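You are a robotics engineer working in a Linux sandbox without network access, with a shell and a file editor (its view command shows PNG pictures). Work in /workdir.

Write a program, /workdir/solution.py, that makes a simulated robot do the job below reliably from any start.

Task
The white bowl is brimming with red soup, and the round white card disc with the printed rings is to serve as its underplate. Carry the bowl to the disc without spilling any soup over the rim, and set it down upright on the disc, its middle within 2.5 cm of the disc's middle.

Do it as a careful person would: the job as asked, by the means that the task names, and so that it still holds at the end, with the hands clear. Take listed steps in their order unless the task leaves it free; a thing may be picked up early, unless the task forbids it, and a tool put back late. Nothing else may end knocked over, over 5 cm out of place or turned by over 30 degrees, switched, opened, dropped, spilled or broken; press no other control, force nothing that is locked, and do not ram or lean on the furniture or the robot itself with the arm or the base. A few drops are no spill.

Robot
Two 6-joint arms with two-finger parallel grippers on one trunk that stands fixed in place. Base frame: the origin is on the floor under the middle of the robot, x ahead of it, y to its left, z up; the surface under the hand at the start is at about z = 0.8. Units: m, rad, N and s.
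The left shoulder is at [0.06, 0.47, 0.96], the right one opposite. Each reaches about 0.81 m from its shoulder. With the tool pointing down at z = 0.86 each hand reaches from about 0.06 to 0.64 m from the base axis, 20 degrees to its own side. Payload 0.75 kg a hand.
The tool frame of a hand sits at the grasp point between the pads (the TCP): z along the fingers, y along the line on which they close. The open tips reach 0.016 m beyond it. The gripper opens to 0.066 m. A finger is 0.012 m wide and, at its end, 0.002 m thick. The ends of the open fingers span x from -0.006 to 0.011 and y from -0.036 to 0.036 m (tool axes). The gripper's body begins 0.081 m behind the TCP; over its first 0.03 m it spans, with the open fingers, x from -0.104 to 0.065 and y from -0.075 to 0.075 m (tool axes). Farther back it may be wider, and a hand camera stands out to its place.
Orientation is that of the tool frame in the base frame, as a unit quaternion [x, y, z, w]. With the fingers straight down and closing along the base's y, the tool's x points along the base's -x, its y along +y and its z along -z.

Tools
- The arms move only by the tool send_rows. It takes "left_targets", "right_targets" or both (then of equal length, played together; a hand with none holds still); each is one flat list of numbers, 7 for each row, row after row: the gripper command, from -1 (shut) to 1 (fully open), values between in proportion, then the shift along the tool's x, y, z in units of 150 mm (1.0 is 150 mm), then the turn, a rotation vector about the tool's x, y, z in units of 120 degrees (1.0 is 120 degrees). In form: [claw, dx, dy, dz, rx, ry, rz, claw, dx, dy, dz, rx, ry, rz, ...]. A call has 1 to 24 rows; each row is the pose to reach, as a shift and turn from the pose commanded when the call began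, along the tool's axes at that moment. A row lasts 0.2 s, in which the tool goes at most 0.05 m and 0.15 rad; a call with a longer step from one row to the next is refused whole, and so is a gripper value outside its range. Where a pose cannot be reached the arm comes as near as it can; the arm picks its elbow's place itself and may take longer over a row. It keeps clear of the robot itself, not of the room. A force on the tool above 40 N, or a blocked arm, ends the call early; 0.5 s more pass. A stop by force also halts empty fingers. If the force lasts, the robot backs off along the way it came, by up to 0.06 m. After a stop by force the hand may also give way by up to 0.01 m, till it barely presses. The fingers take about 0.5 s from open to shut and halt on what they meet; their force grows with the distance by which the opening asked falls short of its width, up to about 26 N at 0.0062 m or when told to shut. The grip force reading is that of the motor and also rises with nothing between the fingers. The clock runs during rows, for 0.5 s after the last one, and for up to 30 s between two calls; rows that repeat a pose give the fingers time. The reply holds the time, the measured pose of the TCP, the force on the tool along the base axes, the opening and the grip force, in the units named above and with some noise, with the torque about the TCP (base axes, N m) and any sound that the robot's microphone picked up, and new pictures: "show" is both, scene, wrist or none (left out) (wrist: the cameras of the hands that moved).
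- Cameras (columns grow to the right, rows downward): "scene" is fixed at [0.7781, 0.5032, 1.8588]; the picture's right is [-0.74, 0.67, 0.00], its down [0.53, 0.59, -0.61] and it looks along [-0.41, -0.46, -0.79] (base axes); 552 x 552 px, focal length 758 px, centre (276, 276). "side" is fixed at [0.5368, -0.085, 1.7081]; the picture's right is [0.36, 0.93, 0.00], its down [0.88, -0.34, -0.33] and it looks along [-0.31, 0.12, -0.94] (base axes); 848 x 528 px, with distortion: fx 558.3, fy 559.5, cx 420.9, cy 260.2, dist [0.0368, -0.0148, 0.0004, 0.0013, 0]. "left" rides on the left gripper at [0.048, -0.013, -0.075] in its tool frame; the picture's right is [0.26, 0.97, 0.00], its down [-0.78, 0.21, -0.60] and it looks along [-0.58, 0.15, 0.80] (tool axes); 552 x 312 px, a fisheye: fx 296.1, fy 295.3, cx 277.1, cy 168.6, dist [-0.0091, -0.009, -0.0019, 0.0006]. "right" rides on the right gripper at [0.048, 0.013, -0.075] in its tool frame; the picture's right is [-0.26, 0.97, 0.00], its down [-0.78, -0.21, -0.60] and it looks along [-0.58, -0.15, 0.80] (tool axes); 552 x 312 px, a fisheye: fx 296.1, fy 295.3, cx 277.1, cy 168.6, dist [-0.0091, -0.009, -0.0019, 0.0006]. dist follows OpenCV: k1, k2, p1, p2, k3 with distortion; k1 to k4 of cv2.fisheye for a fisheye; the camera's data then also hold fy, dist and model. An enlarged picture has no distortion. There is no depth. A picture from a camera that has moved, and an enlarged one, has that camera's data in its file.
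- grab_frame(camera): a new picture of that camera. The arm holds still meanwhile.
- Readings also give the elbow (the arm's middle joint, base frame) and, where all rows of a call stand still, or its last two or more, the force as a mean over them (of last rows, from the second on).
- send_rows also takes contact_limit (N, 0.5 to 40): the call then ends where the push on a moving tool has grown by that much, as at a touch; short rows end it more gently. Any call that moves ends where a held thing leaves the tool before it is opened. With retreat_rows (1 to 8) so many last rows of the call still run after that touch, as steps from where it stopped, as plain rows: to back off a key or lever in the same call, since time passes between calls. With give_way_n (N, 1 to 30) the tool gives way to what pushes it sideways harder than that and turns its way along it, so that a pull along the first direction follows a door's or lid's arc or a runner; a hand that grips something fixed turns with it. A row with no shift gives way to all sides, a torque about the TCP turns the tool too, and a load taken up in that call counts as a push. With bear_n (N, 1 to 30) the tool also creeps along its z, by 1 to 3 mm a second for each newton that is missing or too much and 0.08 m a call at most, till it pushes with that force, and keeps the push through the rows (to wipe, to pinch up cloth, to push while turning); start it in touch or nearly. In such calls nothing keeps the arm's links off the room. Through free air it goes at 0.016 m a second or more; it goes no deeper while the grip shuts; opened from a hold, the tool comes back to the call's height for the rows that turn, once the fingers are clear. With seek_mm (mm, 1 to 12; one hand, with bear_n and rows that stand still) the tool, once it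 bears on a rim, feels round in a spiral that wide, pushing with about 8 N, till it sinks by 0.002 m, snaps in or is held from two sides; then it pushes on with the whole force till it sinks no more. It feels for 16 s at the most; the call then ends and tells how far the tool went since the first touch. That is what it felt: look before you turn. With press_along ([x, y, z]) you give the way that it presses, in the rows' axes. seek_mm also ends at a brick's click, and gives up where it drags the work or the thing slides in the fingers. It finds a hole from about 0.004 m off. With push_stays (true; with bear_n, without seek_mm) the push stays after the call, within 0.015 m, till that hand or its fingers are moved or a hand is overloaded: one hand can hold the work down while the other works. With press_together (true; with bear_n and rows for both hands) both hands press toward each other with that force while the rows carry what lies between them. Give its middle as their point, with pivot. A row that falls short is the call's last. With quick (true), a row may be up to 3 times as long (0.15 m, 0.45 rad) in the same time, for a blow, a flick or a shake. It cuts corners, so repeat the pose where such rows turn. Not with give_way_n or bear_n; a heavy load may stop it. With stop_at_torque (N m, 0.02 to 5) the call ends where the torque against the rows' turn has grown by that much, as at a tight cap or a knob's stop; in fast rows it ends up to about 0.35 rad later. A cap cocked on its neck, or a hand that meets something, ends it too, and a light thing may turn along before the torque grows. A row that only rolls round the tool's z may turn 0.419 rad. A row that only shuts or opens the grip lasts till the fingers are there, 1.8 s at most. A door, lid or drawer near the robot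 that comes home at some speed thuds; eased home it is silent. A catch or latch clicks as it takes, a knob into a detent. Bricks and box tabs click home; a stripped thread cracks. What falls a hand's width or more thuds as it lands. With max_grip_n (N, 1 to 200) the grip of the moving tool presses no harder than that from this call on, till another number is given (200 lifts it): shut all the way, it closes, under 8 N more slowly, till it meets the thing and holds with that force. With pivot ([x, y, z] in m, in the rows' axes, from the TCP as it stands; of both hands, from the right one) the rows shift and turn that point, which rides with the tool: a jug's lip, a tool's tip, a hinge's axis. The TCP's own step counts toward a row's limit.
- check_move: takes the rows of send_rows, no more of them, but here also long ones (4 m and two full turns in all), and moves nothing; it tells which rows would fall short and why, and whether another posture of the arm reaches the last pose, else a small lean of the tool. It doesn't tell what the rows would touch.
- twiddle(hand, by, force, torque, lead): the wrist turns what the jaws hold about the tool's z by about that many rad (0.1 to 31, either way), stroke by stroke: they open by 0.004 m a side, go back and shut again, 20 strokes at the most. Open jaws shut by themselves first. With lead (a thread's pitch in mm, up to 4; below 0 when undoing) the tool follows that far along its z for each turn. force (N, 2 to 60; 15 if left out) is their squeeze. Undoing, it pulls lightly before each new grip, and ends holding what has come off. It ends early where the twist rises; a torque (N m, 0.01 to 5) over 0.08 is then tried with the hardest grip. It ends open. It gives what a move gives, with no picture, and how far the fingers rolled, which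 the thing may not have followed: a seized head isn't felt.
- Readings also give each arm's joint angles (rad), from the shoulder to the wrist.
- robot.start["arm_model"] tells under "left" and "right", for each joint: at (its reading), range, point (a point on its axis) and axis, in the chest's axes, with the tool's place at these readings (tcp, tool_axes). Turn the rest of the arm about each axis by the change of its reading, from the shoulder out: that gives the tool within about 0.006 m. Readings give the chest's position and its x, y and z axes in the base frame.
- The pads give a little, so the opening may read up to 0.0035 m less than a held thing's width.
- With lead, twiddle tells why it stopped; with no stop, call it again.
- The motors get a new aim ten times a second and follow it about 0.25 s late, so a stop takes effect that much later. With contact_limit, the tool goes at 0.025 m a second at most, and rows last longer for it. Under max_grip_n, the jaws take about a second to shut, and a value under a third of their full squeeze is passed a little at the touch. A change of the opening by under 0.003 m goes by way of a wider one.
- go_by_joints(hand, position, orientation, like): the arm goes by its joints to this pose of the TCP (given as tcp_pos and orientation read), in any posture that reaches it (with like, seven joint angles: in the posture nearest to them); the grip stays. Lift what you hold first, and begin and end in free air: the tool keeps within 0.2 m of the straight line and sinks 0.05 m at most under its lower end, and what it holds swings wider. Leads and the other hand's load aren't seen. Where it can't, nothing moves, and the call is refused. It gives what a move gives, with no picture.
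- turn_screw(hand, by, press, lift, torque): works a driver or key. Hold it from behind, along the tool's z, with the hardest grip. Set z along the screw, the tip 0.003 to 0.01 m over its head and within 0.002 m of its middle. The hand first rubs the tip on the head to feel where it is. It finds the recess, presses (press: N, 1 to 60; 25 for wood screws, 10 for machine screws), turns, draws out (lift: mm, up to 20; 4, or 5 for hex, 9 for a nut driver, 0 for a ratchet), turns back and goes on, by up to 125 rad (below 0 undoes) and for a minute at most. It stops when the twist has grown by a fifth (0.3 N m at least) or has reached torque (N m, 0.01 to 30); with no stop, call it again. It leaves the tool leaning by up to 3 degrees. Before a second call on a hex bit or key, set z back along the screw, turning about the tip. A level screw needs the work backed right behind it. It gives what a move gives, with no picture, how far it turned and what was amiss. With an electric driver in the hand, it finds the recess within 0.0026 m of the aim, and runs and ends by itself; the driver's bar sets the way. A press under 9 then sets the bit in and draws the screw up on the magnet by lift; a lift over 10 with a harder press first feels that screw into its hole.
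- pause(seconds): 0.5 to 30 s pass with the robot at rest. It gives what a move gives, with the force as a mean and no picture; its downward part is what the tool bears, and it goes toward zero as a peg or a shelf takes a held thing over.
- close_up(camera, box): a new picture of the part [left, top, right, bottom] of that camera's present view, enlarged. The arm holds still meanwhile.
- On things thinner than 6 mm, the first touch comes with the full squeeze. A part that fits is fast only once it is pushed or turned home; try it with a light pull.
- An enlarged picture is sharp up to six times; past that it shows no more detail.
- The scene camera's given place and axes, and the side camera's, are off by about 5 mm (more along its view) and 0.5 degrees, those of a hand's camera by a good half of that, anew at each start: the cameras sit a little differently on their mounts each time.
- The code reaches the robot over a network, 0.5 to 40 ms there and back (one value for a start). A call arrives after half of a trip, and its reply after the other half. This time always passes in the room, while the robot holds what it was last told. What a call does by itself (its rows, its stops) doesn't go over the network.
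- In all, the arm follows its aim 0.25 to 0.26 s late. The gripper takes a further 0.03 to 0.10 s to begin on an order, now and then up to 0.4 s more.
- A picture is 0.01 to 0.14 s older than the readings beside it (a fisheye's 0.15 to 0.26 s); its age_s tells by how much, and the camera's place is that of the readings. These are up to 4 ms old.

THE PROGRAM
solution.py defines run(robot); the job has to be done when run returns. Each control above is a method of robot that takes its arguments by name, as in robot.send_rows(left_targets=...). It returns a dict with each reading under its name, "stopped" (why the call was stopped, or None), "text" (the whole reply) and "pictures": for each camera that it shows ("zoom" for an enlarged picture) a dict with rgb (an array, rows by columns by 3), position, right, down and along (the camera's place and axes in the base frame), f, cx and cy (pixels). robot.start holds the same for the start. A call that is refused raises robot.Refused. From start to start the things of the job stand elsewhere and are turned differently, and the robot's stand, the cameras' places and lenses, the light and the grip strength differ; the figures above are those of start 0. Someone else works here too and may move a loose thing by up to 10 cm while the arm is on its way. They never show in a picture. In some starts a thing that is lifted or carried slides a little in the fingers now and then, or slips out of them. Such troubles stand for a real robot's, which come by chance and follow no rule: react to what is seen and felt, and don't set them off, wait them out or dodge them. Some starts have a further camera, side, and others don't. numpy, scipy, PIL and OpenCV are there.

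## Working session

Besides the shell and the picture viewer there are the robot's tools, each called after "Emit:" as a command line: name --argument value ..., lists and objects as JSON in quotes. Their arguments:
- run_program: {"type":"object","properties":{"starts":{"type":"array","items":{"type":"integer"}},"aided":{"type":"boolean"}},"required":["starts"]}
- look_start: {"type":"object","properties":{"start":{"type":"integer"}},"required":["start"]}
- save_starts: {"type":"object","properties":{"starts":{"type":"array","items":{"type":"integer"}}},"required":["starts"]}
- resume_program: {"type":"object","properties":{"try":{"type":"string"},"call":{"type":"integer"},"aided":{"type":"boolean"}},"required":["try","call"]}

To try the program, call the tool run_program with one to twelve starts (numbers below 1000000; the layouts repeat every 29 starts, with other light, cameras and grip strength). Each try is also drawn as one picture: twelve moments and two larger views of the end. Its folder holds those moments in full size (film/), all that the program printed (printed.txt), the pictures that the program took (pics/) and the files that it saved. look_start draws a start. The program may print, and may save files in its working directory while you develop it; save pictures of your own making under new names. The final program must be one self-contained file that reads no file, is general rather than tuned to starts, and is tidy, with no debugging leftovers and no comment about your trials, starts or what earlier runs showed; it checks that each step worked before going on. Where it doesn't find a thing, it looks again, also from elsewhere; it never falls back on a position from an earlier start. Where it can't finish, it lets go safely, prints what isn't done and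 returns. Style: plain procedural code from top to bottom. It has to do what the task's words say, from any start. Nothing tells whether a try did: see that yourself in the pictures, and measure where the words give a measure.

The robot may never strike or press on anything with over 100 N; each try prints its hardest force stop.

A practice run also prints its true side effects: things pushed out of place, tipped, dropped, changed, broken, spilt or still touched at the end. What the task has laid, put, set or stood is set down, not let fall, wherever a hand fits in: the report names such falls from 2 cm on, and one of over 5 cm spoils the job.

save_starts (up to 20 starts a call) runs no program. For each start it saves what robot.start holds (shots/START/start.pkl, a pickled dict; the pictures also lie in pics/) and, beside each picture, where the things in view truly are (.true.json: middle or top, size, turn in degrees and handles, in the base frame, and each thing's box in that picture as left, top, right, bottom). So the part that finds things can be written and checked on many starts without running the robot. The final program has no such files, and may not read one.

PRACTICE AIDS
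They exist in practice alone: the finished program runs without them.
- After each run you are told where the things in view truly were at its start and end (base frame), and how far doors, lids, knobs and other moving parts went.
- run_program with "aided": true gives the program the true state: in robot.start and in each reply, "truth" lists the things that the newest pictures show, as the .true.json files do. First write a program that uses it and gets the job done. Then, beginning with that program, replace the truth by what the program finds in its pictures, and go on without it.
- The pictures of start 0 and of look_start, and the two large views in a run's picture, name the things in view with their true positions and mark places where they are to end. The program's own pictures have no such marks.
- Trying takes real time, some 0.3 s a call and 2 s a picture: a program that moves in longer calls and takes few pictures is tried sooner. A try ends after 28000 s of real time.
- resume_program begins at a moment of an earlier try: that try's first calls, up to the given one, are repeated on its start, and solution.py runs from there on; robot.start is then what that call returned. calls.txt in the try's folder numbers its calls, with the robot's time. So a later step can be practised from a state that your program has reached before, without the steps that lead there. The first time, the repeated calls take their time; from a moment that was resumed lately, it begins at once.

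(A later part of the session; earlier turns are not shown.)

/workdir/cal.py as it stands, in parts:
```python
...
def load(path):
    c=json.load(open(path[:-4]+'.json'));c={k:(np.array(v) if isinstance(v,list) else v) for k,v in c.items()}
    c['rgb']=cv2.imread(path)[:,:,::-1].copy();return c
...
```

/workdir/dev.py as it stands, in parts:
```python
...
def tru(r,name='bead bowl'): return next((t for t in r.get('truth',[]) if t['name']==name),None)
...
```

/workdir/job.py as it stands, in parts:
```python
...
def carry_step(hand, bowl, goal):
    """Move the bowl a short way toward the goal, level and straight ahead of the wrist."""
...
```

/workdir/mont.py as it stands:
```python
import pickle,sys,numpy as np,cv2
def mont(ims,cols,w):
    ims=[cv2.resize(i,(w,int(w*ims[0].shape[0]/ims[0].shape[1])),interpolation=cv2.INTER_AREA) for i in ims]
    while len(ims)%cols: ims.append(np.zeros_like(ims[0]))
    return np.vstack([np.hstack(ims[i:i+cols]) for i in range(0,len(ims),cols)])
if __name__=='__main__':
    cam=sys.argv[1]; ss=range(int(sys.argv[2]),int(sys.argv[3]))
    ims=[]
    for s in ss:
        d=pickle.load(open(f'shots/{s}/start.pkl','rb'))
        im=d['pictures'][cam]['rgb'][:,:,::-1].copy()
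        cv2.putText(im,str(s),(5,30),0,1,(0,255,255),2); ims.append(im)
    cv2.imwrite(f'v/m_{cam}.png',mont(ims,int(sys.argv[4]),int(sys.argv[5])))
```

```bash
cd /workdir && python3 sm.py 023; for s in 19 12; do echo == $s; grep -v '^look\|^standing' runs/023_start$s/log.txt | cut -c1-175 | awk '/^held|^lift|^carry|^lower|GAVE|refits|^touch|^laid|^open|^down/' | head -48; done
```

```text
023_start12 t0/4 l1/0 h1/1 [l op4.0/31 cx1.1 el95] t-2/4 l-1/4 h0/0 [l op3.5/31 cx3.3 el89] esttilt1.3 Fmax20 elmin76 nmin31/29 tilt2 z0..17 downs3 STOPPED*1 refits*1 GRIP GAVE*1 plan*2 miss 252.9,171.3,4.0
023_start13 t0/1 l0/0 h0/1 [l op4.3/20 cx1.0 el90] esttilt1.5 Fmax21 elmin80 nmin37/30 tilt3 z13..18 downs2 plan*1 miss 171.3,6.0
023_start15 t0/2 l-1/1 h0/2 [l op3.5/33 cx5.2 el59] esttilt1.3 Fmax29 elmin58 nmin38/41 tilt3 z16..22 downs4 plan*1 miss 259.0,3.4
023_start18 t-2/3 l0/1 h-3/3 [l op4.0/23 cx6.9 el99] esttilt0.9 Fmax19 elmin80 nmin36/35 tilt1 z13..20 downs2 plan*1 miss 221.5,2.4
023_start19 t1/0 l1/3 h0/1 [r op4.9/33 cx1.8 el138] t-1/0 l0/2 h-2/2 [r op5.0/33 cx1.3 el138] esttilt1.3 Fmax28 elmin54 nmin33/25 tilt2 z9..17 downs2 refits*1 GRIP GAVE*1 plan*1 miss 298.0,296.9,2.4
023_start22 t0/3 l1/1 h0/1 [r op3.9/29 cx2.2 el93] t-1/1 l0/0 h0/1 [l op3.6/29 cx2.5 el76] esttilt1.3 Fmax21 elmin67 nmin31/20 tilt2 z12..18 downs3 STOPPED*1 refits*4 plan*2 miss 170.5,127.7,0.5
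023_start24 t1/3 l0/0 h1/0 [l op3.8/32 cx1.2 el87] esttilt1.1 Fmax22 elmin87 nmin28/24 tilt2 z11..17 downs1 plan*1 miss 180.7,4.4
023_start25 t2/1 l1/2 h0/1 [r op3.7/33 cx5.7 el122] t-1/1 l0/0 h0/2 [l op4.0/33 cx5.0 el93] esttilt1.1 Fmax20 elmin86 nmin39/33 tilt2 z12..19 downs3 plan*2 miss 278.4,127.3,5.9
023_start26 t-1/1 l-3/2 h-1/1 [r op4.5/33 cx-1.7 el138] t2/6 l0/2 h1/0 [l op3.6/33 cx1.2 el98] esttilt1.3 Fmax20 elmin98 nmin27/32 tilt3 z11..14 downs2 plan*2 miss 377.0,201.6,0.3
023_start27 t0/2 l0/2 h0/1 [r op5.0/28 cx1.6 el126] esttilt1.1 Fmax24 elmin57 nmin34/32 tilt1 z11..15 downs1 plan*1 miss 241.5,4.0
023_start28 t-3/2 l0/0 h-1/2 [l op4.5/32 cx6.2 el56] esttilt1.2 Fmax31 elmin56 nmin32/36 tilt2 z18..21 downs2 STOPPED*1 plan*1 miss 178.9,4.5
023_start9 t-1/1 l-1/1 h0/1 [l op3.5/29 cx3.5 el97] esttilt1.3 Fmax19 elmin90 nmin26/26 tilt3 z13..17 downs1 STOPPED*1 plan*1 miss 257.7,3.2
== 19
down r t19 z844.2 el131 lag [ 0.8 -0.3 0. ] F13 op32.1/0 | n 50 48 tilt [0. 0.1] c [ 1.8 53.4 0.3] [0.1 6.5] at [ 319 -198 851] | [ 322 -203 826] 0 -87.0
touch r t22 z844.7 el130 lag [ 0.7 -0.1 -0. ] F10 op6.6/23 | [ 322 -203 826] 0 -86.0
laid r t27 z844.4 el137 lag [-0.7 0.5 -0.7] F17 op5.4/2 | [ 324 -201 826] 0 -85.0
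held r t34 z844.3 el138 lag [-0.4 -0. 0. ] F12 op4.9/33 | n 35 39 tilt [ 0.7 -0.7] c [ 1.8 53.1 7.9] [-1.1 16. ] at [ 320 -198 853] | [ 324 -202 826] 0 -85.0
lift r t37 z845.6 el138 lag [-1.5 -0.1 0.3] F15 op4.9/33 | n 35 38 tilt [0.4 0.1] c [ 0.9 52.4 7.9] [-1.5 15.9] at [ 318 -201 854] | [ 321 -203 826] 1 -85.0
lift r t40 z849.4 el138 lag [-1.4 -0.1 0.1] F19 op4.9/33 | n 36 44 tilt [0.3 0.4] c [ 2.8 54.2 10.4] [ 0. 16.] at [ 316 -199 855] | [ 319 -205 829] 1 -85.0
lift r t43 z853.5 el138 lag [-1.3 -0.1 -0.3] F8 op4.9/33 | n 37 40 tilt [0.4 0.8] c [ 3.2 54.3 16.4] [ 0.6 16.5] at [ 316 -198 854] | [ 318 -204 827] 2 -85.0
GRIP GAVE
lower r t46 z850.2 el138 lag [ 0.9 0.1 -0.4] F11 op4.9/33 | n 33 41 tilt [ 0.5 -0.7] c [ 3. 54. 15.3] [ 1. 15.8] at [ 316 -196 852] | [ 320 -202 826] 0 -85.0
lower r t49 z850.0 el138 lag [ 1.3 0.1 -0. ] F12 op4.9/33 | n 33 41 tilt [ 0.7 -0.7] c [ 2.7 53.8 15.3] [ 1.3 15.8] at [ 316 -196 852] | [ 320 -202 826] 0 -85.0
lower r t52 z849.9 el138 lag [ 1.8 0.2 -0.9] F28 op4.9/33 | n 34 41 tilt [ 0.7 -0.8] c [ 2.7 53.9 15.6] [ 1.3 15.7] at [ 317 -196 852] | [ 321 -201 826] 0 -85.0
open r t55 z844.3 el138 lag [ 0.7 0.1 -0. ] F6 op13.3/0 | [ 320 -200 826] 0 -85.0
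down r t79 z845.3 el131 lag [ 0.8 -0.5 0.2] F12 op31.8/0 | n 48 47 tilt [0.2 0. ] c [ 5. 53.4 1.6] [0.1 6.6] at [ 317 -195 851] | [ 320 -200 826] 0 -85.0
touch r t83 z845.3 el130 lag [ 0.7 -0.3 0.2] F12 op6.7/22 | [ 320 -200 826] 0 -86.0
laid r t88 z844.0 el137 lag [-1. 0.5 -0.3] F14 op5.7/2 | [ 322 -199 826] 0 -86.0
held r t95 z844.4 el138 lag [-0.8 0.3 -0.1] F11 op5.0/33 | n 34 43 tilt [ 0.2 -0.7] c [ 1.3 53.9 9. ] [-0.3 15.6] at [ 320 -195 852] | [ 323 -201 826] 1 -88.0
lift r t98 z846.7 el138 lag [-1.5 -0.3 0.1] F12 op4.9/33 | n 38 42 tilt [-0.2 0.6] c [ 0.6 54. 10. ] [-0.4 16. ] at [ 317 -197 853] | [ 319 -203 827] 2 -89.0
lift r t101 z850.4 el137 lag [-1.6 -0.1 0. ] F15 op5.0/33 | n 35 44 tilt [-0.3 0.2] c [ 0.9 54. 10.2] [-0.1 16. ] at [ 318 -197 857] | [ 321 -203 831] 2 -89.0
lift r t104 z854.0 el137 lag [-1.7 -0.2 -0. ] F17 op5.0/33 | n 37 43 tilt [0. 0.4] c [ 1.1 54.3 9.9] [ 0. 15.9] at [ 318 -199 861] | [ 321 -205 835] 2 -89.0
lift r t107 z857.6 el137 lag [-1.7 -0.2 -0.1] F18 op5.0/33 | n 39 42 tilt [-0.1 0.4] c [ 1.1 54.1 10. ] [ 0. 16.3] at [ 317 -199 864] | [ 320 -205 838] 2 -89.0
lift r t110 z863.3 el137 lag [-1.4 -0.2 -0.1] F16 op5.0/33 | n 39 40 tilt [-0.2 0.1] c [ 1.6 54.4 10.3] [-0. 16.5] at [ 316 -199 870] | [ 320 -205 844] 1 -89.0
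carry r t114 z857.8 el129 lag [ 0.4 -0.5 -0.5] F12 op5.0/33 | n 36 39 tilt [-0.5 0.6] c [ 1.3 54.2 10.4] [ 0. 16.2] at [ 340 -167 864] | [ 343 -174 838] 2 -88.0
carry r t119 z859.7 el120 lag [ 0.2 -0.6 0.1] F13 op5.0/33 | n 36 30 tilt [0.2 0.4] c [-1.2 52.4 14.1] [-1.5 17. ] at [ 368 -133 862] | [ 371 -137 835] 2 -88.0
carry r t124 z864.4 el110 lag [ 0.3 -0.7 -0.2] F15 op5.0/33 | n 33 28 tilt [-0.2 0.3] c [ 0. 53.7 15.2] [-0.6 16.7] at [393 -97 866] | [ 395 -103 841] 2 -86.0
carry r t128 z865.8 el99 lag [ 0.3 -0.8 -0. ] F16 op5.0/33 | n 34 32 tilt [-0.2 0.1] c [ 0.1 54. 15.8] [-0. 16.6] at [420 -63 867] | [423 -69 842] 2 -86.0
carry r t133 z863.5 el87 lag [ 0.2 -1. 0.3] F20 op5.0/33 | n 37 35 tilt [-0.5 0.1] c [ 0.9 54.4 16. ] [ 0.4 16.4] at [446 -29 865] | [449 -35 840] 2 -86.0
carry r t138 z865.9 el73 lag [ 0.1 -0.9 0. ] F22 op5.0/32 | n 36 32 tilt [-0.5 0.2] c [ 0.6 54.4 15.8] [ 0.2 16.6] at [471 5 867] | [474 -1 843] 2 -86.0
carry r t143 z864.8 el59 lag [-0. -0.9 0.2] F27 op5.0/33 | n 34 30 tilt [-0.1 0. ] c [ 0.2 54.3 15.4] [-0.4 16.6] at [493 33 867] | [496 28 842] 2 -85.0
carry r t148 z863.0 el54 lag [-0.4 0.5 -0.7] F3 op5.0/33 | n 36 25 tilt [-0.4 0.1] c [ 0.8 54.2 16. ] [-0.2 16.2] at [499 39 864] | [501 34 840] 2 -85.0
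lower r t152 z855.8 el55 lag [-0.2 0.1 -0.6] F2 op5.0/33 | n 36 27 tilt [-0.2 0.4] c [ 0. 54.2 16.2] [-0.4 16.1] at [500 38 856] | [502 33 832] 2 -84.0
refits [(38, 22), (38, 31), (33, 26)]
lower r t156 z851.5 el54 lag [-0.6 0.8 -1. ] F22 op5.0/33 | n 38 31 tilt [-0.2 0.4] c [ 0.7 54.2 15.6] [-0.2 16.6] at [501 40 853] | [504 34 828] 2 -84.0
lower r t159 z849.5 el54 lag [-0.3 0.3 -0.4] F9 op4.9/33 | n 36 26 tilt [ 0.1 -0.6] c [ 1.7 54.3 15.1] [ 0.4 15.8] at [501 41 852] | [505 35 827] 1 -84.0
lower r t162 z848.7 el55 lag [ 0. 0.1 -0.3] F6 op4.9/33 | n 36 26 tilt [ 0.3 -1.2] c [ 1.9 54.5 14.9] [ 1. 15.6] at [501 42 851] | [506 36 827] 0 -84.0
open r t165 z849.2 el54 lag [-0. 0.3 -0.4] F26 op12.2/0 | [506 36 827] 0 -84.0
== 12
down l t21 z845.9 el84 lag [ 0.3 -0.2 -0. ] F9 op32.1/0 | n 56 48 tilt [-0.1 -0.1] c [ 3. -53.7 -1.2] [-0.1 -6.5] at [383 18 853] | [380 18 826] 0 -172.0
touch l t23 z845.8 el84 lag [ 0.3 -0.2 0.1] F8 op5.9/5 | [382 15 826] 0 -172.0
laid l t28 z843.8 el94 lag [-1.5 0.8 -0.4] F17 op3.9/3 | [382 15 826] 0 -171.0
held l t36 z843.5 el95 lag [-1.2 0. 0.3] F13 op4.0/31 | n 33 39 tilt [0.4 0.8] c [ 1.1 -57.7 6.4] [ 0.2 -15.5] at [386 18 853] | [382 16 826] 0 -170.0
lift l t38 z845.0 el95 lag [-2. -0. 0.1] F10 op4.0/31 | n 37 36 tilt [0.1 0.1] c [ 1.6 -58.2 7.6] [ 0.8 -15. ] at [385 18 853] | [381 19 826] 1 -170.0
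lift l t42 z846.3 el95 lag [-2.3 -0. 0.2] F12 op4.0/32 | n 35 37 tilt [ 0. -0.6] c [ 1.1 -58. 8.2] [ 0.6 -15.5] at [384 20 854] | [380 20 827] 2 -170.0
lift l t44 z847.6 el95 lag [-2.5 -0.1 -0.3] F14 op4.0/31 | n 33 38 tilt [-0. -1.3] c [ 0.7 -58.3 8.8] [ 0.5 -15.8] at [383 21 854] | [378 21 827] 2 -170.0
lift l t48 z852.4 el95 lag [-2.3 -0.1 -0.5] F17 op4.0/31 | n 37 38 tilt [-0.1 -0.5] c [ 1.1 -58.1 8.7] [ 0.5 -15.9] at [385 18 860] | [380 18 833] 1 -170.0
lift l t50 z852.9 el95 lag [-2.7 -0.1 -0. ] F16 op4.0/31 | n 34 37 tilt [-0.1 -0.6] c [ 1. -58.1 8.8] [ 0.4 -15.8] at [384 19 860] | [379 19 833] 2 -170.0
lift l t54 z857.7 el95 lag [-2.5 -0.2 -0.4] F16 op4.0/32 | n 32 35 tilt [-0. -0.7] c [ 0.7 -58.3 8.8] [ 0.3 -16.2] at [384 19 865] | [379 20 838] 2 -170.0
lift l t56 z862.1 el95 lag [-2.4 -0.1 -0.4] F17 op4.0/31 | n 36 36 tilt [ 0. -0.2] c [ 1. -58.3 9. ] [ 0.5 -16.2] at [384 19 870] | [379 19 843] 1 -170.0
carry l t61 z859.7 el95 lag [ 0.2 -0.6 -0.3] F15 op4.0/30 | n 34 35 tilt [-0.1 -0.6] c [ 1.2 -58.2 8.8] [ 0.3 -16.2] at [414 43 867] | [409 43 840] 2 -163.0
refits [None, (34, 36), None]
carry l t67 z862.1 el92 lag [-0.2 0.1 -0.4] F15 op4.0/32 | n 34 36 tilt [-0. -0.5] c [ 3.8 -57.7 25.9] [ 0.8 -16.7] at [454 58 854] | [450 58 826] 1 -160.0
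GRIP GAVE
lower l t70 z860.7 el92 lag [ 0.2 0.7 -0.9] F5 op4.0/31 | n 32 37 tilt [-0.1 0.4] c [ 3.9 -57.8 24.6] [ 0.4 -16.2] at [454 59 854] | [450 58 826] 1 -160.0
lower l t72 z859.9 el93 lag [ 0.5 0.5 -0.9] F9 op4.0/31 | n 32 34 tilt [0.3 0.7] c [ 2.9 -57.7 24.1] [ 0.6 -15.9] at [455 59 853] | [451 58 826] 0 -159.0
open l t76 z859.9 el93 lag [ 0.5 0.5 -0.6] F3 op11.9/0 | [452 57 826] 0 -159.0
down l t101 z844.6 el79 lag [ 0.3 -0. -0.1] F17 op31.8/0 | n 52 31 tilt [-0.4 0. ] c [ 3.4 -56.5 -3.4] [-0.2 -6.1] at [455 57 854] | [452 57 826] 0 -159.0
down l t104 z845.9 el79 lag [-1.6 0.2 -0.5] F9 op31.8/0 | n 55 44 tilt [-0.1 -0. ] c [ 2.1 -53.7 -1.6] [ 1.1 -6.6] at [455 57 854] | [452 57 826] 0 -159.0
touch l t108 z847.1 el79 lag [-1.5 0.2 -0.3] F3 op5.5/3 | [454 53 826] 0 -161.0
laid l t113 z845.8 el88 lag [-2.3 1.1 -0.9] F21 op4.0/2 | [457 51 826] 0 -162.0
held l t120 z846.7 el89 lag [-2. 0.9 -0.8] F14 op3.5/31 | n 31 31 tilt [0.4 0.2] c [ 3.3 -57.4 8.6] [ -0.3 -16.2] at [461 52 854] | [457 51 826] 1 -162.0
lift l t123 z848.2 el89 lag [-2.5 0.6 -0.6] F15 op3.5/31 | n 32 29 tilt [ 0.5 -0.5] c [ 3.6 -57.6 9.5] [ 0. -16.3] at [459 53 854] | [455 53 826] 2 -162.0
lift l t126 z849.5 el89 lag [-2.8 0.5 -0.6] F17 op3.5/31 | n 32 29 tilt [ 0.4 -0.7] c [ 3.9 -58. 9.8] [ 0.2 -16.5] at [458 52 856] | [454 52 828] 2 -162.0
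lift l t129 z852.1 el89 lag [-2.9 0.6 -1.2] F15 op3.5/31 | n 32 31 tilt [-0.4 -0.4] c [ 4.1 -58.1 9.6] [ 0.1 -16.6] at [457 49 859] | [453 49 831] 2 -162.0
lift l t132 z856.3 el89 lag [-2.8 0.4 -0.8] F16 op3.5/31 | n 32 30 tilt [-0.2 -0.5] c [ 3.7 -57.9 10.3] [ 0.1 -16.5] at [458 51 863] | [453 50 835] 1 -163.0
lift l t135 z860.5 el89 lag [-2.9 0.5 -0.8] F15 op3.5/31 | n 31 30 tilt [-0. -0.1] c [ 3.9 -58. 10.1] [ 0.1 -16.4] at [459 50 867] | [455 50 840] 1 -162.0
carry l t140 z861.2 el87 lag [-0.3 0.3 -0.8] F17 op3.5/31 | n 32 34 tilt [ 0.1 -0.2] c [ 3.5 -57.8 10. ] [ 0.2 -16.6] at [493 79 868] | [488 78 840] 1 -154.0
carry l t144 z863.5 el84 lag [-0.2 0.2 -0.7] F17 op3.5/31 | n 31 29 tilt [ 0.2 -0.2] c [ 4. -58.4 9.6] [ 0.3 -16.7] at [525 104 871] | [521 103 843] 1 -150.0
carry l t149 z864.5 el81 lag [ 0.1 0. -0.9] F14 op3.5/31 | n 32 31 tilt [ 0. -0.2] c [ 3.8 -58.4 10.4] [ 0.4 -16.5] at [560 133 871] | [556 132 843] 1 -146.0
carry l t153 z861.0 el76 lag [-0.3 0.2 -0.8] F20 op3.5/31 | n 32 30 tilt [-0.1 -0.3] c [ 4.7 -58.6 10.5] [ 0.6 -16.4] at [594 156 867] | [589 156 840] 1 -142.0
lower l t157 z853.8 el76 lag [-0.4 0.9 -1.2] F6 op3.5/31 | n 32 32 tilt [-0.2 -0.2] c [ 4.9 -58.4 10.2] [ 0.6 -16.6] at [595 156 860] | [591 155 833] 1 -142.0
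lower l t160 z851.8 el76 lag [-0.3 1. -1.4] F5 op3.5/31 | n 32 34 tilt [-0.3 -0.2] c [ 6.4 -58.3 10.4] [ 1.5 -16.3] at [595 154 858] | [591 155 831] 1 -142.0
lower l t163 z848.4 el76 lag [-0.1 0.6 -0.9] F4 op3.5/31 | n 33 31 tilt [-0.3 0.1] c [ 6.6 -58.8 10.8] [ 1.9 -16.2] at [596 154 855] | [592 155 828] 1 -142.0
lower l t166 z847.3 el76 lag [ 0.2 0.4 -0.7] F10 op3.5/31 | n 33 32 tilt [-0.3 0.7] c [ 6.5 -58.4 9.8] [ 1.8 -15.9] at [596 154 855] | [593 154 827] 1 -142.0
lower l t169 z847.3 el76 lag [ 0.4 0.7 -1.1] F11 op3.5/31 | n 32 34 tilt [-0.2 0.9] c [ 6.1 -58.4 10.3] [ 1.8 -15.4] at [597 154 854] | [593 154 827] 1 -142.0
open l t173 z847.1 el76 lag [ 0.4 0.5 -0.8] F4 op12.8/0 | [594 154 827] 0 -142.0
```

```bash
cd /workdir && python3 - <<'E'
import cv2,glob,os,json
from mont import mont
d='runs/023_start19/pics/'
fs=sorted(glob.glob(d+'*_right.png'))
print([os.path.basename(f)[:3] for f in fs])
print(json.load(open(fs[5][:-4]+'.json')))
E
awk '$2>105 && $2<125' runs/023_start19/calls.txt
```

```text
['000', '008', '011', '015', '018', '021', '030', '033', '037', '040', '044', '047', '051', '055', '067', '069', '073', '077', '079', '089', '092', '096', '099', '103', '106', '111', '116', '121', '126', '131', '136', '141', '147', '152', '155', '157', '161', '164', '168']
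{'position': [0.242, -0.21, 0.918], 'right': [0.8178, 0.4932, 0.2968], 'down': [0.2927, -0.8003, 0.5232], 'along': [0.4955, -0.341, -0.7988], 'f': 296.1, 'cx': 277.1, 'cy': 168.6, 'fy': 295.3, 'dist': [-0.0091, -0.009, -0.0019, 0.0006], 'model': 'fisheye', 'age_s': 0.211}
84 105.9 s send_rows
85 106.9 s send_rows
86 106.9 s grab_frame
87 108.9 s send_rows
88 109.8 s send_rows
89 109.9 s grab_frame
90 110.0 s grab_frame
91 110.3 s grab_frame
92 113.5 s send_rows
93 114.5 s send_rows
94 114.5 s grab_frame
95 114.6 s grab_frame
96 114.9 s grab_frame
97 118.1 s send_rows
98 119.1 s send_rows
99 119.1 s grab_frame
100 119.2 s grab_frame
101 119.5 s grab_frame
102 122.8 s send_rows
103 123.7 s send_rows
104 123.8 s grab_frame
105 123.8 s grab_frame
106 124.2 s grab_frame
```

```bash
cd /workdir && python3 - <<'E'
import cv2
from mont import mont
d='runs/023_start19/pics/'
ims=[]
for f in ['037_right','040_right','106_right','111_right','116_right','121_right']:
    im=cv2.imread(d+f+'.png');cv2.putText(im,f[:3],(5,25),0,.8,(0,255,255),2);ims.append(im)
cv2.imwrite('v/pm.png',mont(ims,2,640))
E
```

```text
(no output)
```

View /workdir/v/pm.png

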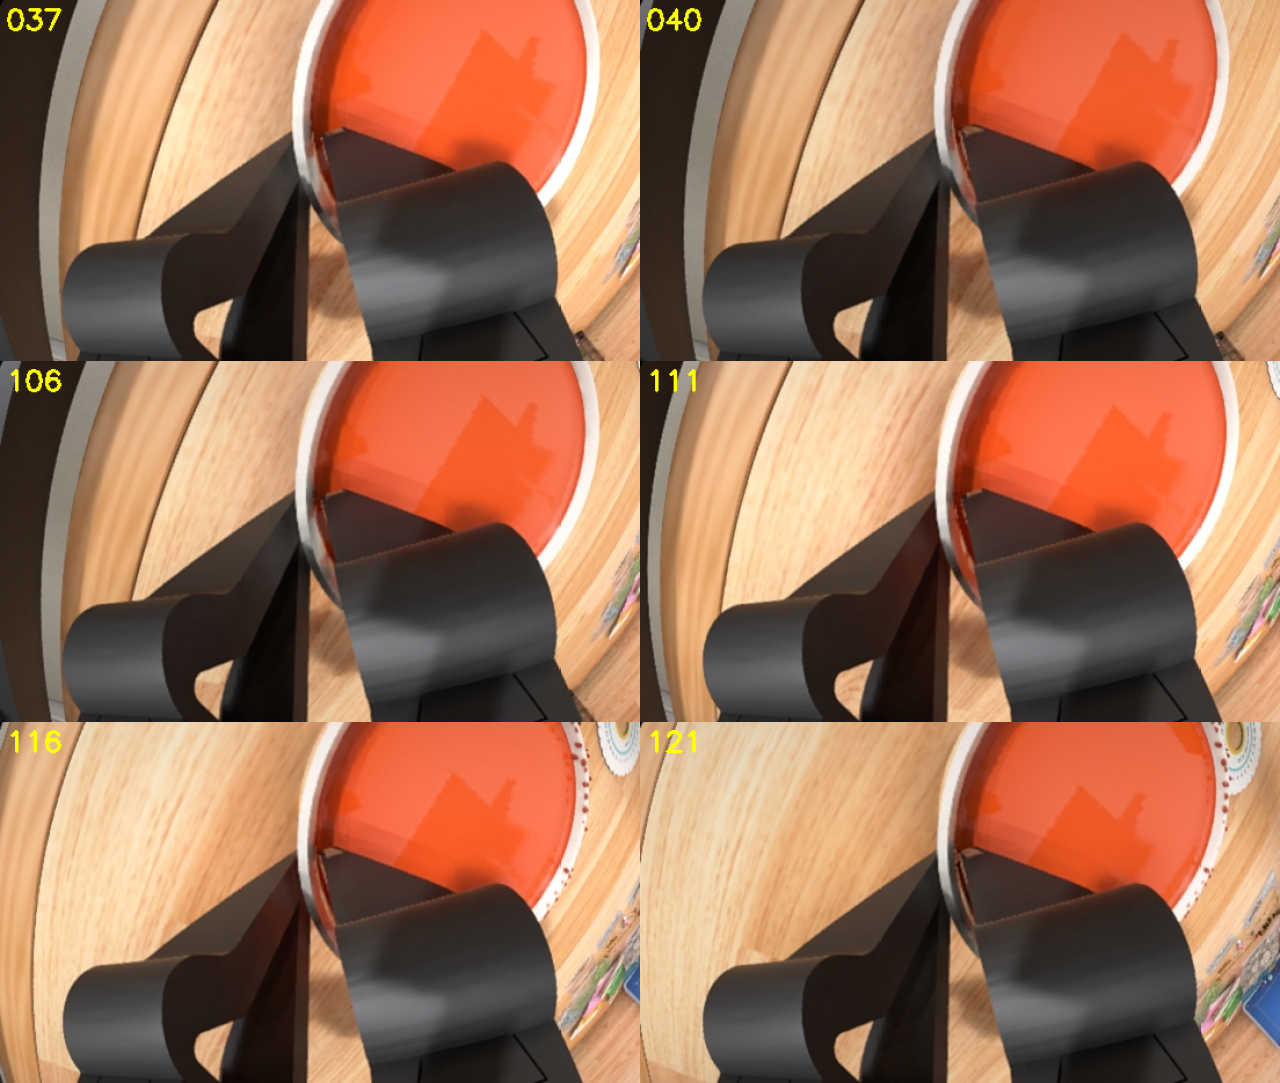

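```bash
cd /workdir && cp solution.py solution_dev_023.py && cat > solution.py <<'E'
import numpy as np
def run(robot):
    last=None
    for i in range(90):
        r=robot.grab_frame(camera='right')
        t=next((t for t in r.get('truth',[]) if t['name']=='bead bowl'),None)
        row=(tuple(np.round(np.array(t['centre'])*1e3).astype(int)),t['tilt'],t['yaw'],tuple(np.round(np.array(r['right_tcp_pos'])*1e3).astype(int)))
        if row!=last or i%10==0: print(i,r['clock'],*[list(map(int,x)) if isinstance(x,tuple) else x for x in row],r['right_opening'],r['right_finger_force'],r['right_contact_force'])
        last=row
E
```

```text
(no output)
```

Emit:
resume_program --try "023_start19" --call 96 --aided true

```text
start 19: the program crashed; ended at 115 s after 1 calls; force stops 0; side effects: bead bowl is still touched; picture: runs/024_start19/film.png
truly, at the start (base frame, m): bead bowl middle [0.322, -0.203, 0.826], turned -87.0 degrees; braiding disc middle [0.502, 0.033, 0.801], turned -71.0 degrees; steel bench block middle [0.545, -0.52, 0.81], turned -85.0 degrees; copper blank middle [0.615, -0.525, 0.801], turned -90.0 degrees; leather tag middle [0.662, -0.474, 0.801], turned -96.0 degrees; gift box lid middle [0.545, 0.305, 0.824], turned -86.0 degrees; gift box middle [0.545, 0.305, 0.815], turned -86.0 degrees; rubber stamp middle [0.54, -0.63, 0.839], turned -10.0 degrees; leather tag middle [0.7, -0.47, 0.801], turned -82.0 degrees; eye pin bag middle [0.718, -0.158, 0.801], turned -90.0 degrees; dip dish middle [0.655, 0.25, 0.815], turned -90.0 degrees; lid middle [0.825, -0.39, 0.889], turned -90.0 degrees; crimp tube packet middle [0.703, -0.018, 0.804], turned -90.0 degrees; eye pin bag zip middle [0.738, -0.16, 0.801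], turned to -0.0 degrees (shut 0.0, open 80.0); crimp bead packet middle [0.695, -0.096, 0.802], turned -90.0 degrees; green bag zip middle [0.769, -0.187, 0.809], turned to -0.0 degrees (shut 0.0, open 80.0)
truly, at the end (base frame, m): bead bowl middle [0.343, -0.174, 0.839], turned -89.0 degrees; braiding disc middle [0.502, 0.033, 0.801], turned -71.0 degrees; spray bottle trigger middle [0.342, 0.575, 1.025], turned to -0.0 degrees (shut 0.0, open 20.0); spray bottle middle [0.305, 0.575, 0.935], turned -180.0 degrees; sponge middle [0.415, 0.575, 0.816]; gift box lid middle [0.545, 0.305, 0.824], turned -86.0 degrees; measuring jug middle [0.335, 0.72, 0.872], turned 110.0 degrees; silver bangle middle [0.545, 0.48, 0.804], turned -90.0 degrees; gift box middle [0.545, 0.305, 0.815], turned -86.0 degrees; steel bench block middle [0.545, -0.52, 0.81], turned -85.0 degrees; crimp bead packet middle [0.695, -0.096, 0.802], turned -90.0 degrees; resin pendant middle [0.613, 0.423, 0.803], turned -30.0 degrees; eye pin bag middle [0.718, -0.158, 0.801], turned -90.0 degrees; silver ring middle [0.615, 0.48, 0.803], turned -90.0 degrees; copper wire reel middle [0.64, 0.335, 0.81], turned -90.0 degrees; eye pin bag zip middle [0.738, -0.16, 0.801], turned to -0.0 degrees (shut 0.0, open 80.0)
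truly, parts that move: eye pin bag zip turns from 0 (shut) to 80 (open) degrees: -0 at the start, -0 to -0 on the way, -0 at the end; green bag zip turns from 0 (shut) to 80 (open) degrees: -0 at the start, -0 to -0 on the way, -0 at the end; spray bottle trigger turns from 0 (shut) to 20 (open) degrees: -0 at the start, -0 to -0 on the way, -0 at the end
Traceback (most recent call last):
  File "solution.py", line 7, in run
    row=(tuple(np.round(np.array(t['centre'])*1e3).astype(int)),t['tilt'],t['yaw'],tuple(np.round(np.array(r['right_tcp_pos'])*1e3).astype(int)))
                                                                                                           ~^^^^^^^^^^^^^^^^^
KeyError: 'right_tcp_pos'
```

```bash
cd /workdir && cat > solution.py <<'E'
import numpy as np
def run(robot):
    last=None
    for i in range(80):
        r=robot.grab_frame(camera='right')
        if i==0: print(list(r.keys()))
        t=next((t for t in r.get('truth',[]) if t['name']=='bead bowl'),None)
        p=r['pictures']['right']
        row=([int(round(x*1e3)) for x in t['centre']],t['tilt'],t['yaw'],[int(round(x*1e3)) for x in p['position']])
        if row!=last or i%10==0: print(i,r.get('clock'),*row)
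        last=row
E
```

```text
(no output)
```

Emit:
resume_program --try "023_start19" --call 96 --aided true

```text
start 19: the program ran to its end; ended at 118 s after 80 calls; force stops 0; side effects: bead bowl is still touched; picture: runs/025_start19/film.png
truly, at the start (base frame, m): bead bowl middle [0.322, -0.203, 0.826], turned -87.0 degrees; braiding disc middle [0.502, 0.033, 0.801], turned -71.0 degrees; steel bench block middle [0.545, -0.52, 0.81], turned -85.0 degrees; copper blank middle [0.615, -0.525, 0.801], turned -90.0 degrees; leather tag middle [0.662, -0.474, 0.801], turned -96.0 degrees; gift box lid middle [0.545, 0.305, 0.824], turned -86.0 degrees; gift box middle [0.545, 0.305, 0.815], turned -86.0 degrees; rubber stamp middle [0.54, -0.63, 0.839], turned -10.0 degrees; leather tag middle [0.7, -0.47, 0.801], turned -82.0 degrees; eye pin bag middle [0.718, -0.158, 0.801], turned -90.0 degrees; dip dish middle [0.655, 0.25, 0.815], turned -90.0 degrees; lid middle [0.825, -0.39, 0.889], turned -90.0 degrees; crimp tube packet middle [0.703, -0.018, 0.804], turned -90.0 degrees; eye pin bag zip middle [0.738, -0.16, 0.801], turned to -0.0 degrees (shut 0.0, open 80.0); crimp bead packet middle [0.695, -0.096, 0.802], turned -90.0 degrees; green bag zip middle [0.769, -0.187, 0.809], turned to -0.0 degrees (shut 0.0, open 80.0)
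truly, at the end (base frame, m): bead bowl middle [0.343, -0.173, 0.839], turned -89.0 degrees; braiding disc middle [0.502, 0.033, 0.801], turned -71.0 degrees; spray bottle trigger middle [0.342, 0.575, 1.025], turned to -0.0 degrees (shut 0.0, open 20.0); spray bottle middle [0.305, 0.575, 0.935], turned -180.0 degrees; sponge middle [0.415, 0.575, 0.816]; gift box lid middle [0.545, 0.305, 0.824], turned -86.0 degrees; measuring jug middle [0.335, 0.72, 0.872], turned 110.0 degrees; silver bangle middle [0.545, 0.48, 0.804], turned -90.0 degrees; gift box middle [0.545, 0.305, 0.815], turned -86.0 degrees; steel bench block middle [0.545, -0.52, 0.81], turned -85.0 degrees; crimp bead packet middle [0.695, -0.096, 0.802], turned -90.0 degrees; eye pin bag middle [0.718, -0.158, 0.801], turned -90.0 degrees; resin pendant middle [0.613, 0.423, 0.803], turned -30.0 degrees; silver ring middle [0.615, 0.48, 0.803], turned -90.0 degrees; eye pin bag zip middle [0.738, -0.16, 0.801], turned to -0.0 degrees (shut 0.0, open 80.0); copper wire reel middle [0.64, 0.335, 0.81], turned -90.0 degrees
truly, parts that move: eye pin bag zip turns from 0 (shut) to 80 (open) degrees: -0 at the start, -0 to -0 on the way, -0 at the end; green bag zip turns from 0 (shut) to 80 (open) degrees: -0 at the start, -0 to -0 on the way, -0 at the end; spray bottle trigger turns from 0 (shut) to 20 (open) degrees: -0 at the start, -0 to -0 on the way, -0 at the end
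['stopped', 'text', 'taken', 'truth', 'pictures']
0 None [343, -174, 839] 2 -89.0 [261, -183, 932]
10 None [343, -174, 839] 2 -89.0 [261, -183, 932]
20 None [343, -174, 839] 2 -89.0 [261, -183, 932]
30 None [343, -174, 839] 2 -89.0 [261, -183, 932]
40 None [343, -174, 839] 2 -89.0 [261, -183, 932]
50 None [343, -174, 839] 2 -89.0 [261, -183, 932]
56 None [343, -173, 839] 2 -89.0 [261, -183, 932]
60 None [343, -173, 839] 2 -89.0 [261, -183, 932]
70 None [343, -173, 839] 2 -89.0 [261, -183, 932]
```

```bash
cd /workdir && cat > mkres.py <<'E'
# builds a dev solution.py that resumes from a logged carry state: mkres.py run t body.py
import sys,pickle,numpy as np
d,tt,body=sys.argv[1],float(sys.argv[2]),sys.argv[3]
f=open(f'runs/{d}/log.pkl','rb');L=[]
while True:
    try: L.append(pickle.load(f))
    except EOFError: break
i=min(range(len(L)),key=lambda i:abs(L[i][1]['clock']-tt))
tag,r,B,H,t=L[i];print(tag,r['clock'],B['centre'],L[i+1][2]['centre'] if L[i+1][2] else None)
blob=pickle.dumps((r,B,H,L[i+1][2]))
s=open('main.py').read()+open('job.py').read()+'\n'+open('dev.py').read()+'\nR0,B0,H0,B1=pickle.loads(%r)\n'%blob+open(body).read()
open('solution.py','w').write(s)
E
cat > e13.py <<'E'
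_play=play
def play(hand,commands,claw=None,**o):
    if len(commands)<4: return _play(hand,commands,claw,**o)
    for c in commands:
        ok=_play(hand,[c],claw,show='wrist',**o)
        r=hand['reply'];t=tru(r);n=hand['side']
        print(r['clock'],[int(round(x*1e3)) for x in t['centre']],t['tilt'],t['yaw'],(hand['position']*1e3).round(1),np.degrees(hand['angles']).round(1),r[n+'_opening'],r[n+'_finger_force'],r[n+'_contact_force'])
    return ok
def run(robot):
    hand={**H0,'robot':robot,'reply':R0}
    bowl=B0
    for k in range(2):
        bowl=carry_step(hand,bowl,np.array([.499,.039,.868]))
        print('seat',hand['seat'].round(4))
E
python3 mkres.py 023_start19 114.5 e13.py
```

```text
carry 114.5 [ 0.3401121  -0.16719194  0.86365391] [ 0.36770494 -0.13334438  0.86220636]
```

Emit:
resume_program --try "023_start19" --call 96 --aided true

```text
start 19: the program ran to its end; ended at 137 s after 31 calls; force stops 0; side effects: bead bowl is still touched; picture: runs/026_start19/film.png
truly, at the start (base frame, m): bead bowl middle [0.322, -0.203, 0.826], turned -87.0 degrees; braiding disc middle [0.502, 0.033, 0.801], turned -71.0 degrees; steel bench block middle [0.545, -0.52, 0.81], turned -85.0 degrees; copper blank middle [0.615, -0.525, 0.801], turned -90.0 degrees; leather tag middle [0.662, -0.474, 0.801], turned -96.0 degrees; gift box lid middle [0.545, 0.305, 0.824], turned -86.0 degrees; gift box middle [0.545, 0.305, 0.815], turned -86.0 degrees; rubber stamp middle [0.54, -0.63, 0.839], turned -10.0 degrees; leather tag middle [0.7, -0.47, 0.801], turned -82.0 degrees; eye pin bag middle [0.718, -0.158, 0.801], turned -90.0 degrees; dip dish middle [0.655, 0.25, 0.815], turned -90.0 degrees; lid middle [0.825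, -0.39, 0.889], turned -90.0 degrees; crimp tube packet middle [0.703, -0.018, 0.804], turned -90.0 degrees; eye pin bag zip middle [0.738, -0.16, 0.801], turned to -0.0 degrees (shut 0.0, open 80.0); crimp bead packet middle [0.695, -0.096, 0.802], turned -90.0 degrees; green bag zip middle [0.769, -0.187, 0.809], turned to -0.0 degrees (shut 0.0, open 80.0)
truly, at the end (base frame, m): bead bowl middle [0.398, -0.103, 0.841], turned -91.0 degrees; braiding disc middle [0.502, 0.033, 0.801], turned -71.0 degrees; spray bottle trigger middle [0.342, 0.575, 1.025], turned to -0.0 degrees (shut 0.0, open 20.0); spray bottle middle [0.305, 0.575, 0.935], turned -180.0 degrees; sponge middle [0.415, 0.575, 0.816]; crimp bead packet middle [0.695, -0.096, 0.802], turned -90.0 degrees; eye pin bag middle [0.718, -0.158, 0.801], turned -90.0 degrees; gift box lid middle [0.545, 0.305, 0.824], turned -86.0 degrees; crimp tube packet middle [0.703, -0.018, 0.804], turned -90.0 degrees; measuring jug middle [0.335, 0.72, 0.872], turned 110.0 degrees; silver bangle middle [0.545, 0.48, 0.804], turned -90.0 degrees; drop earring middle [0.72, -0.07, 0.806], turned -90.0 degrees; toggle bar middle [0.731, -0.101, 0.802], turned -90.0 degrees; gift box middle [0.545, 0.305, 0.815], turned -86.0 degrees; eye pin bag zip middle [0.738, -0.16, 0.801], turned to -0.0 degrees (shut 0.0, open 80.0); dark bracelet last link middle [0.745, -0.117, 0.802], turned to -0.0 degrees (shut 0.0, open 100.0)
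truly, parts that move: eye pin bag zip turns from 0 (shut) to 80 (open) degrees: -0 at the start, -0 to -0 on the way, -0 at the end; green bag zip turns from 0 (shut) to 80 (open) degrees: -0 at the start, -0 to -0 on the way, -0 at the end; spray bottle trigger turns from 0 (shut) to 20 (open) degrees: -0 at the start, -0 to -0 on the way, -0 at the end; dark bracelet last link turns from 0 (shut) to 100 (open) degrees: -0 at the start, -0 to -0 on the way, -0 at the end
  860.4] [ 47.4   6.4 125.5  -1.1  30.5  89.5] 0.0042 33.4 [-11.0, -11.0, -0.2]
120.2 [365, -152, 827] 2 -94.0 [ 321.4 -188.7  860.8] [ 47.3   7.5 123.8  -0.7  31.1  89. ] 0.0042 32.7 [-8.1, -10.9, -3.0]
121.0 [369, -147, 827] 2 -94.0 [ 325.7 -182.9  861.1] [ 47.5   8.6 122.1  -0.9  31.8  89.2] 0.0042 32.9 [-8.6, -10.9, -1.5]
121.8 [372, -142, 827] 2 -93.0 [ 328.2 -178.4  860.8] [ 47.7   9.4 121.2  -1.1  31.9  89.5] 0.0042 32.8 [-9.1, -11.1, -1.5]
122.5 [375, -138, 826] 2 -93.0 [ 331.5 -174.7  860.8] [ 47.7  10.1 120.2  -0.9  31.9  89.1] 0.0042 33.0 [-9.3, -11.0, -1.4]
123.3 [375, -137, 827] 2 -93.0 [ 332.  -173.9  861. ] [ 47.7  10.2 119.9  -1.   32.2  89.3] 0.0042 32.9 [-8.9, -11.2, -2.3]
124.0 [375, -137, 827] 2 -93.0 [ 332.1 -173.8  861.1] [ 47.7  10.2 119.9  -1.   32.2  89.3] 0.0042 32.9 [-9.9, -11.2, -3.1]
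seat [-0.0028  0.053   0.0265]
126.9 [376, -137, 827] 2 -93.0 [ 332.5 -173.2  861. ] [ 47.8  10.3 119.8  -1.1  32.   89.5] 0.0042 32.9 [-8.9, -12.2, -1.0]
127.7 [375, -136, 827] 2 -93.0 [ 332.3 -172.8  861. ] [ 47.8  10.3 119.8  -1.1  32.   89.4] 0.0042 33.1 [-5.4, -7.4, -0.2]
128.5 [376, -136, 827] 2 -93.0 [ 332.6 -172.6  861.1] [ 47.8  10.3 119.7  -1.1  32.1  89.4] 0.0042 33.4 [-9.3, -11.0, -0.9]
129.2 [377, -134, 827] 2 -93.0 [ 333.7 -170.5  861.8] [ 47.9  10.6 119.1  -1.3  32.5  89.6] 0.0042 33.2 [-9.7, -11.3, -2.5]
130.0 [380, -131, 828] 2 -93.0 [ 336.8 -167.2  863. ] [ 47.9  11.2 118.   -1.2  33.1  89.6] 0.0042 32.8 [-9.8, -10.2, -3.4]
130.7 [383, -126, 831] 2 -93.0 [ 340.6 -162.4  865.6] [ 47.9  11.9 116.2  -0.9  34.5  89. ] 0.0042 32.6 [-9.5, -12.2, -3.8]
131.5 [386, -120, 833] 2 -92.0 [ 343.8 -157.3  867.3] [ 47.9  12.5 114.9  -0.4  34.8  88.1] 0.0042 32.8 [-10.6, -11.9, -2.5]
132.2 [390, -115, 835] 2 -92.0 [ 348.4 -152.4  869.6] [ 47.9  13.4 112.9  -0.5  36.3  87.8] 0.0042 32.8 [-10.0, -11.2, -3.3]
133.0 [394, -110, 837] 2 -92.0 [ 352.1 -147.6  872.3] [ 48.   14.  111.3  -0.4  37.2  87.6] 0.0042 33.1 [-9.5, -11.8, -3.3]
133.7 [397, -107, 839] 2 -92.0 [ 355.  -144.4  873.8] [ 48.   14.5 110.4  -0.5  37.6  87.7] 0.0042 32.7 [-10.2, -12.8, -3.0]
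134.5 [398, -104, 841] 2 -91.0 [ 356.8 -141.5  875.5] [ 48.   14.8 109.4  -0.3  38.3  87.1] 0.0042 33.3 [-8.9, -9.1, -2.5]
135.3 [398, -103, 841] 2 -91.0 [ 356.6 -141.1  875.5] [ 48.   14.8 109.4   0.   38.2  86.8] 0.0042 32.7 [-10.3, -10.1, -2.2]
136.0 [398, -103, 841] 2 -91.0 [ 356.7 -141.   875.7] [ 48.   14.8 109.4   0.   38.2  86.8] 0.0042 33.3 [-8.8, -10.0, -2.3]
seat [-0.0035  0.0534  0.0282]
```

```bash
cd /workdir && head -12 runs/026_start19/printed.txt; python3 - <<'E'
import cv2,glob,os
from mont import mont
fs=sorted(glob.glob('runs/026_start19/pics/*_right.png'))
print([os.path.basename(f)[:3] for f in fs])
ims=[]
for f in fs[2:10]:
    im=cv2.imread(f);cv2.putText(im,os.path.basename(f)[:3],(5,25),0,.8,(0,255,255),2);ims.append(im)
cv2.imwrite('v/pm.png',mont(ims,2,552))
E
```

```text
115.6 [343, -174, 839] 2 -89.0 [ 304.2 -208.8  857.3] [ 47.2   4.1 129.5  -0.9  29.1  89.9] 0.0048 32.5 [-7.1, -8.1, -0.3]
116.4 [343, -174, 839] 2 -89.0 [ 304.3 -208.7  857.4] [ 47.2   4.1 129.5  -0.9  29.1  89.9] 0.0048 32.9 [-7.9, -9.6, -3.6]
117.1 [344, -173, 839] 2 -89.0 [ 304.7 -207.6  857.6] [ 47.3   4.2 129.3  -0.9  29.1  89.9] 0.0048 32.8 [-9.4, -11.1, -3.3]
117.9 [346, -169, 840] 2 -89.0 [ 307.3 -204.5  858.6] [ 47.2   4.7 128.3  -0.7  29.7  89.5] 0.0048 33.5 [-10.0, -11.0, -2.2]
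118.6 [351, -164, 826] 1 -90.0 [ 311.3 -200.8  859.4] [ 47.3   5.4 127.1  -1.1  30.1  89.7] 0.0096 0.1 [-6.6, -9.4, 1.6]
119.5 [360, -158, 826] 2 -94.0 [ 316.4 -194.3  860.4] [ 47.4   6.4 125.5  -1.1  30.5  89.5] 0.0042 33.4 [-11.0, -11.0, -0.2]
120.2 [365, -152, 827] 2 -94.0 [ 321.4 -188.7  860.8] [ 47.3   7.5 123.8  -0.7  31.1  89. ] 0.0042 32.7 [-8.1, -10.9, -3.0]
121.0 [369, -147, 827] 2 -94.0 [ 325.7 -182.9  861.1] [ 47.5   8.6 122.1  -0.9  31.8  89.2] 0.0042 32.9 [-8.6, -10.9, -1.5]
121.8 [372, -142, 827] 2 -93.0 [ 328.2 -178.4  860.8] [ 47.7   9.4 121.2  -1.1  31.9  89.5] 0.0042 32.8 [-9.1, -11.1, -1.5]
122.5 [375, -138, 826] 2 -93.0 [ 331.5 -174.7  860.8] [ 47.7  10.1 120.2  -0.9  31.9  89.1] 0.0042 33.0 [-9.3, -11.0, -1.4]
123.3 [375, -137, 827] 2 -93.0 [ 332.  -173.9  861. ] [ 47.7  10.2 119.9  -1.   32.2  89.3] 0.0042 32.9 [-8.9, -11.2, -2.3]
124.0 [375, -137, 827] 2 -93.0 [ 332.1 -173.8  861.1] [ 47.7  10.2 119.9  -1.   32.2  89.3] 0.0042 32.9 [-9.9, -11.2, -3.1]
['117', '118', '119', '120', '121', '122', '123', '124', '126', '127', '128', '129', '131', '133', '134', '135', '137', '138', '139', '140', '141', '142', '143', '144', '145', '147', '148', '150']
```

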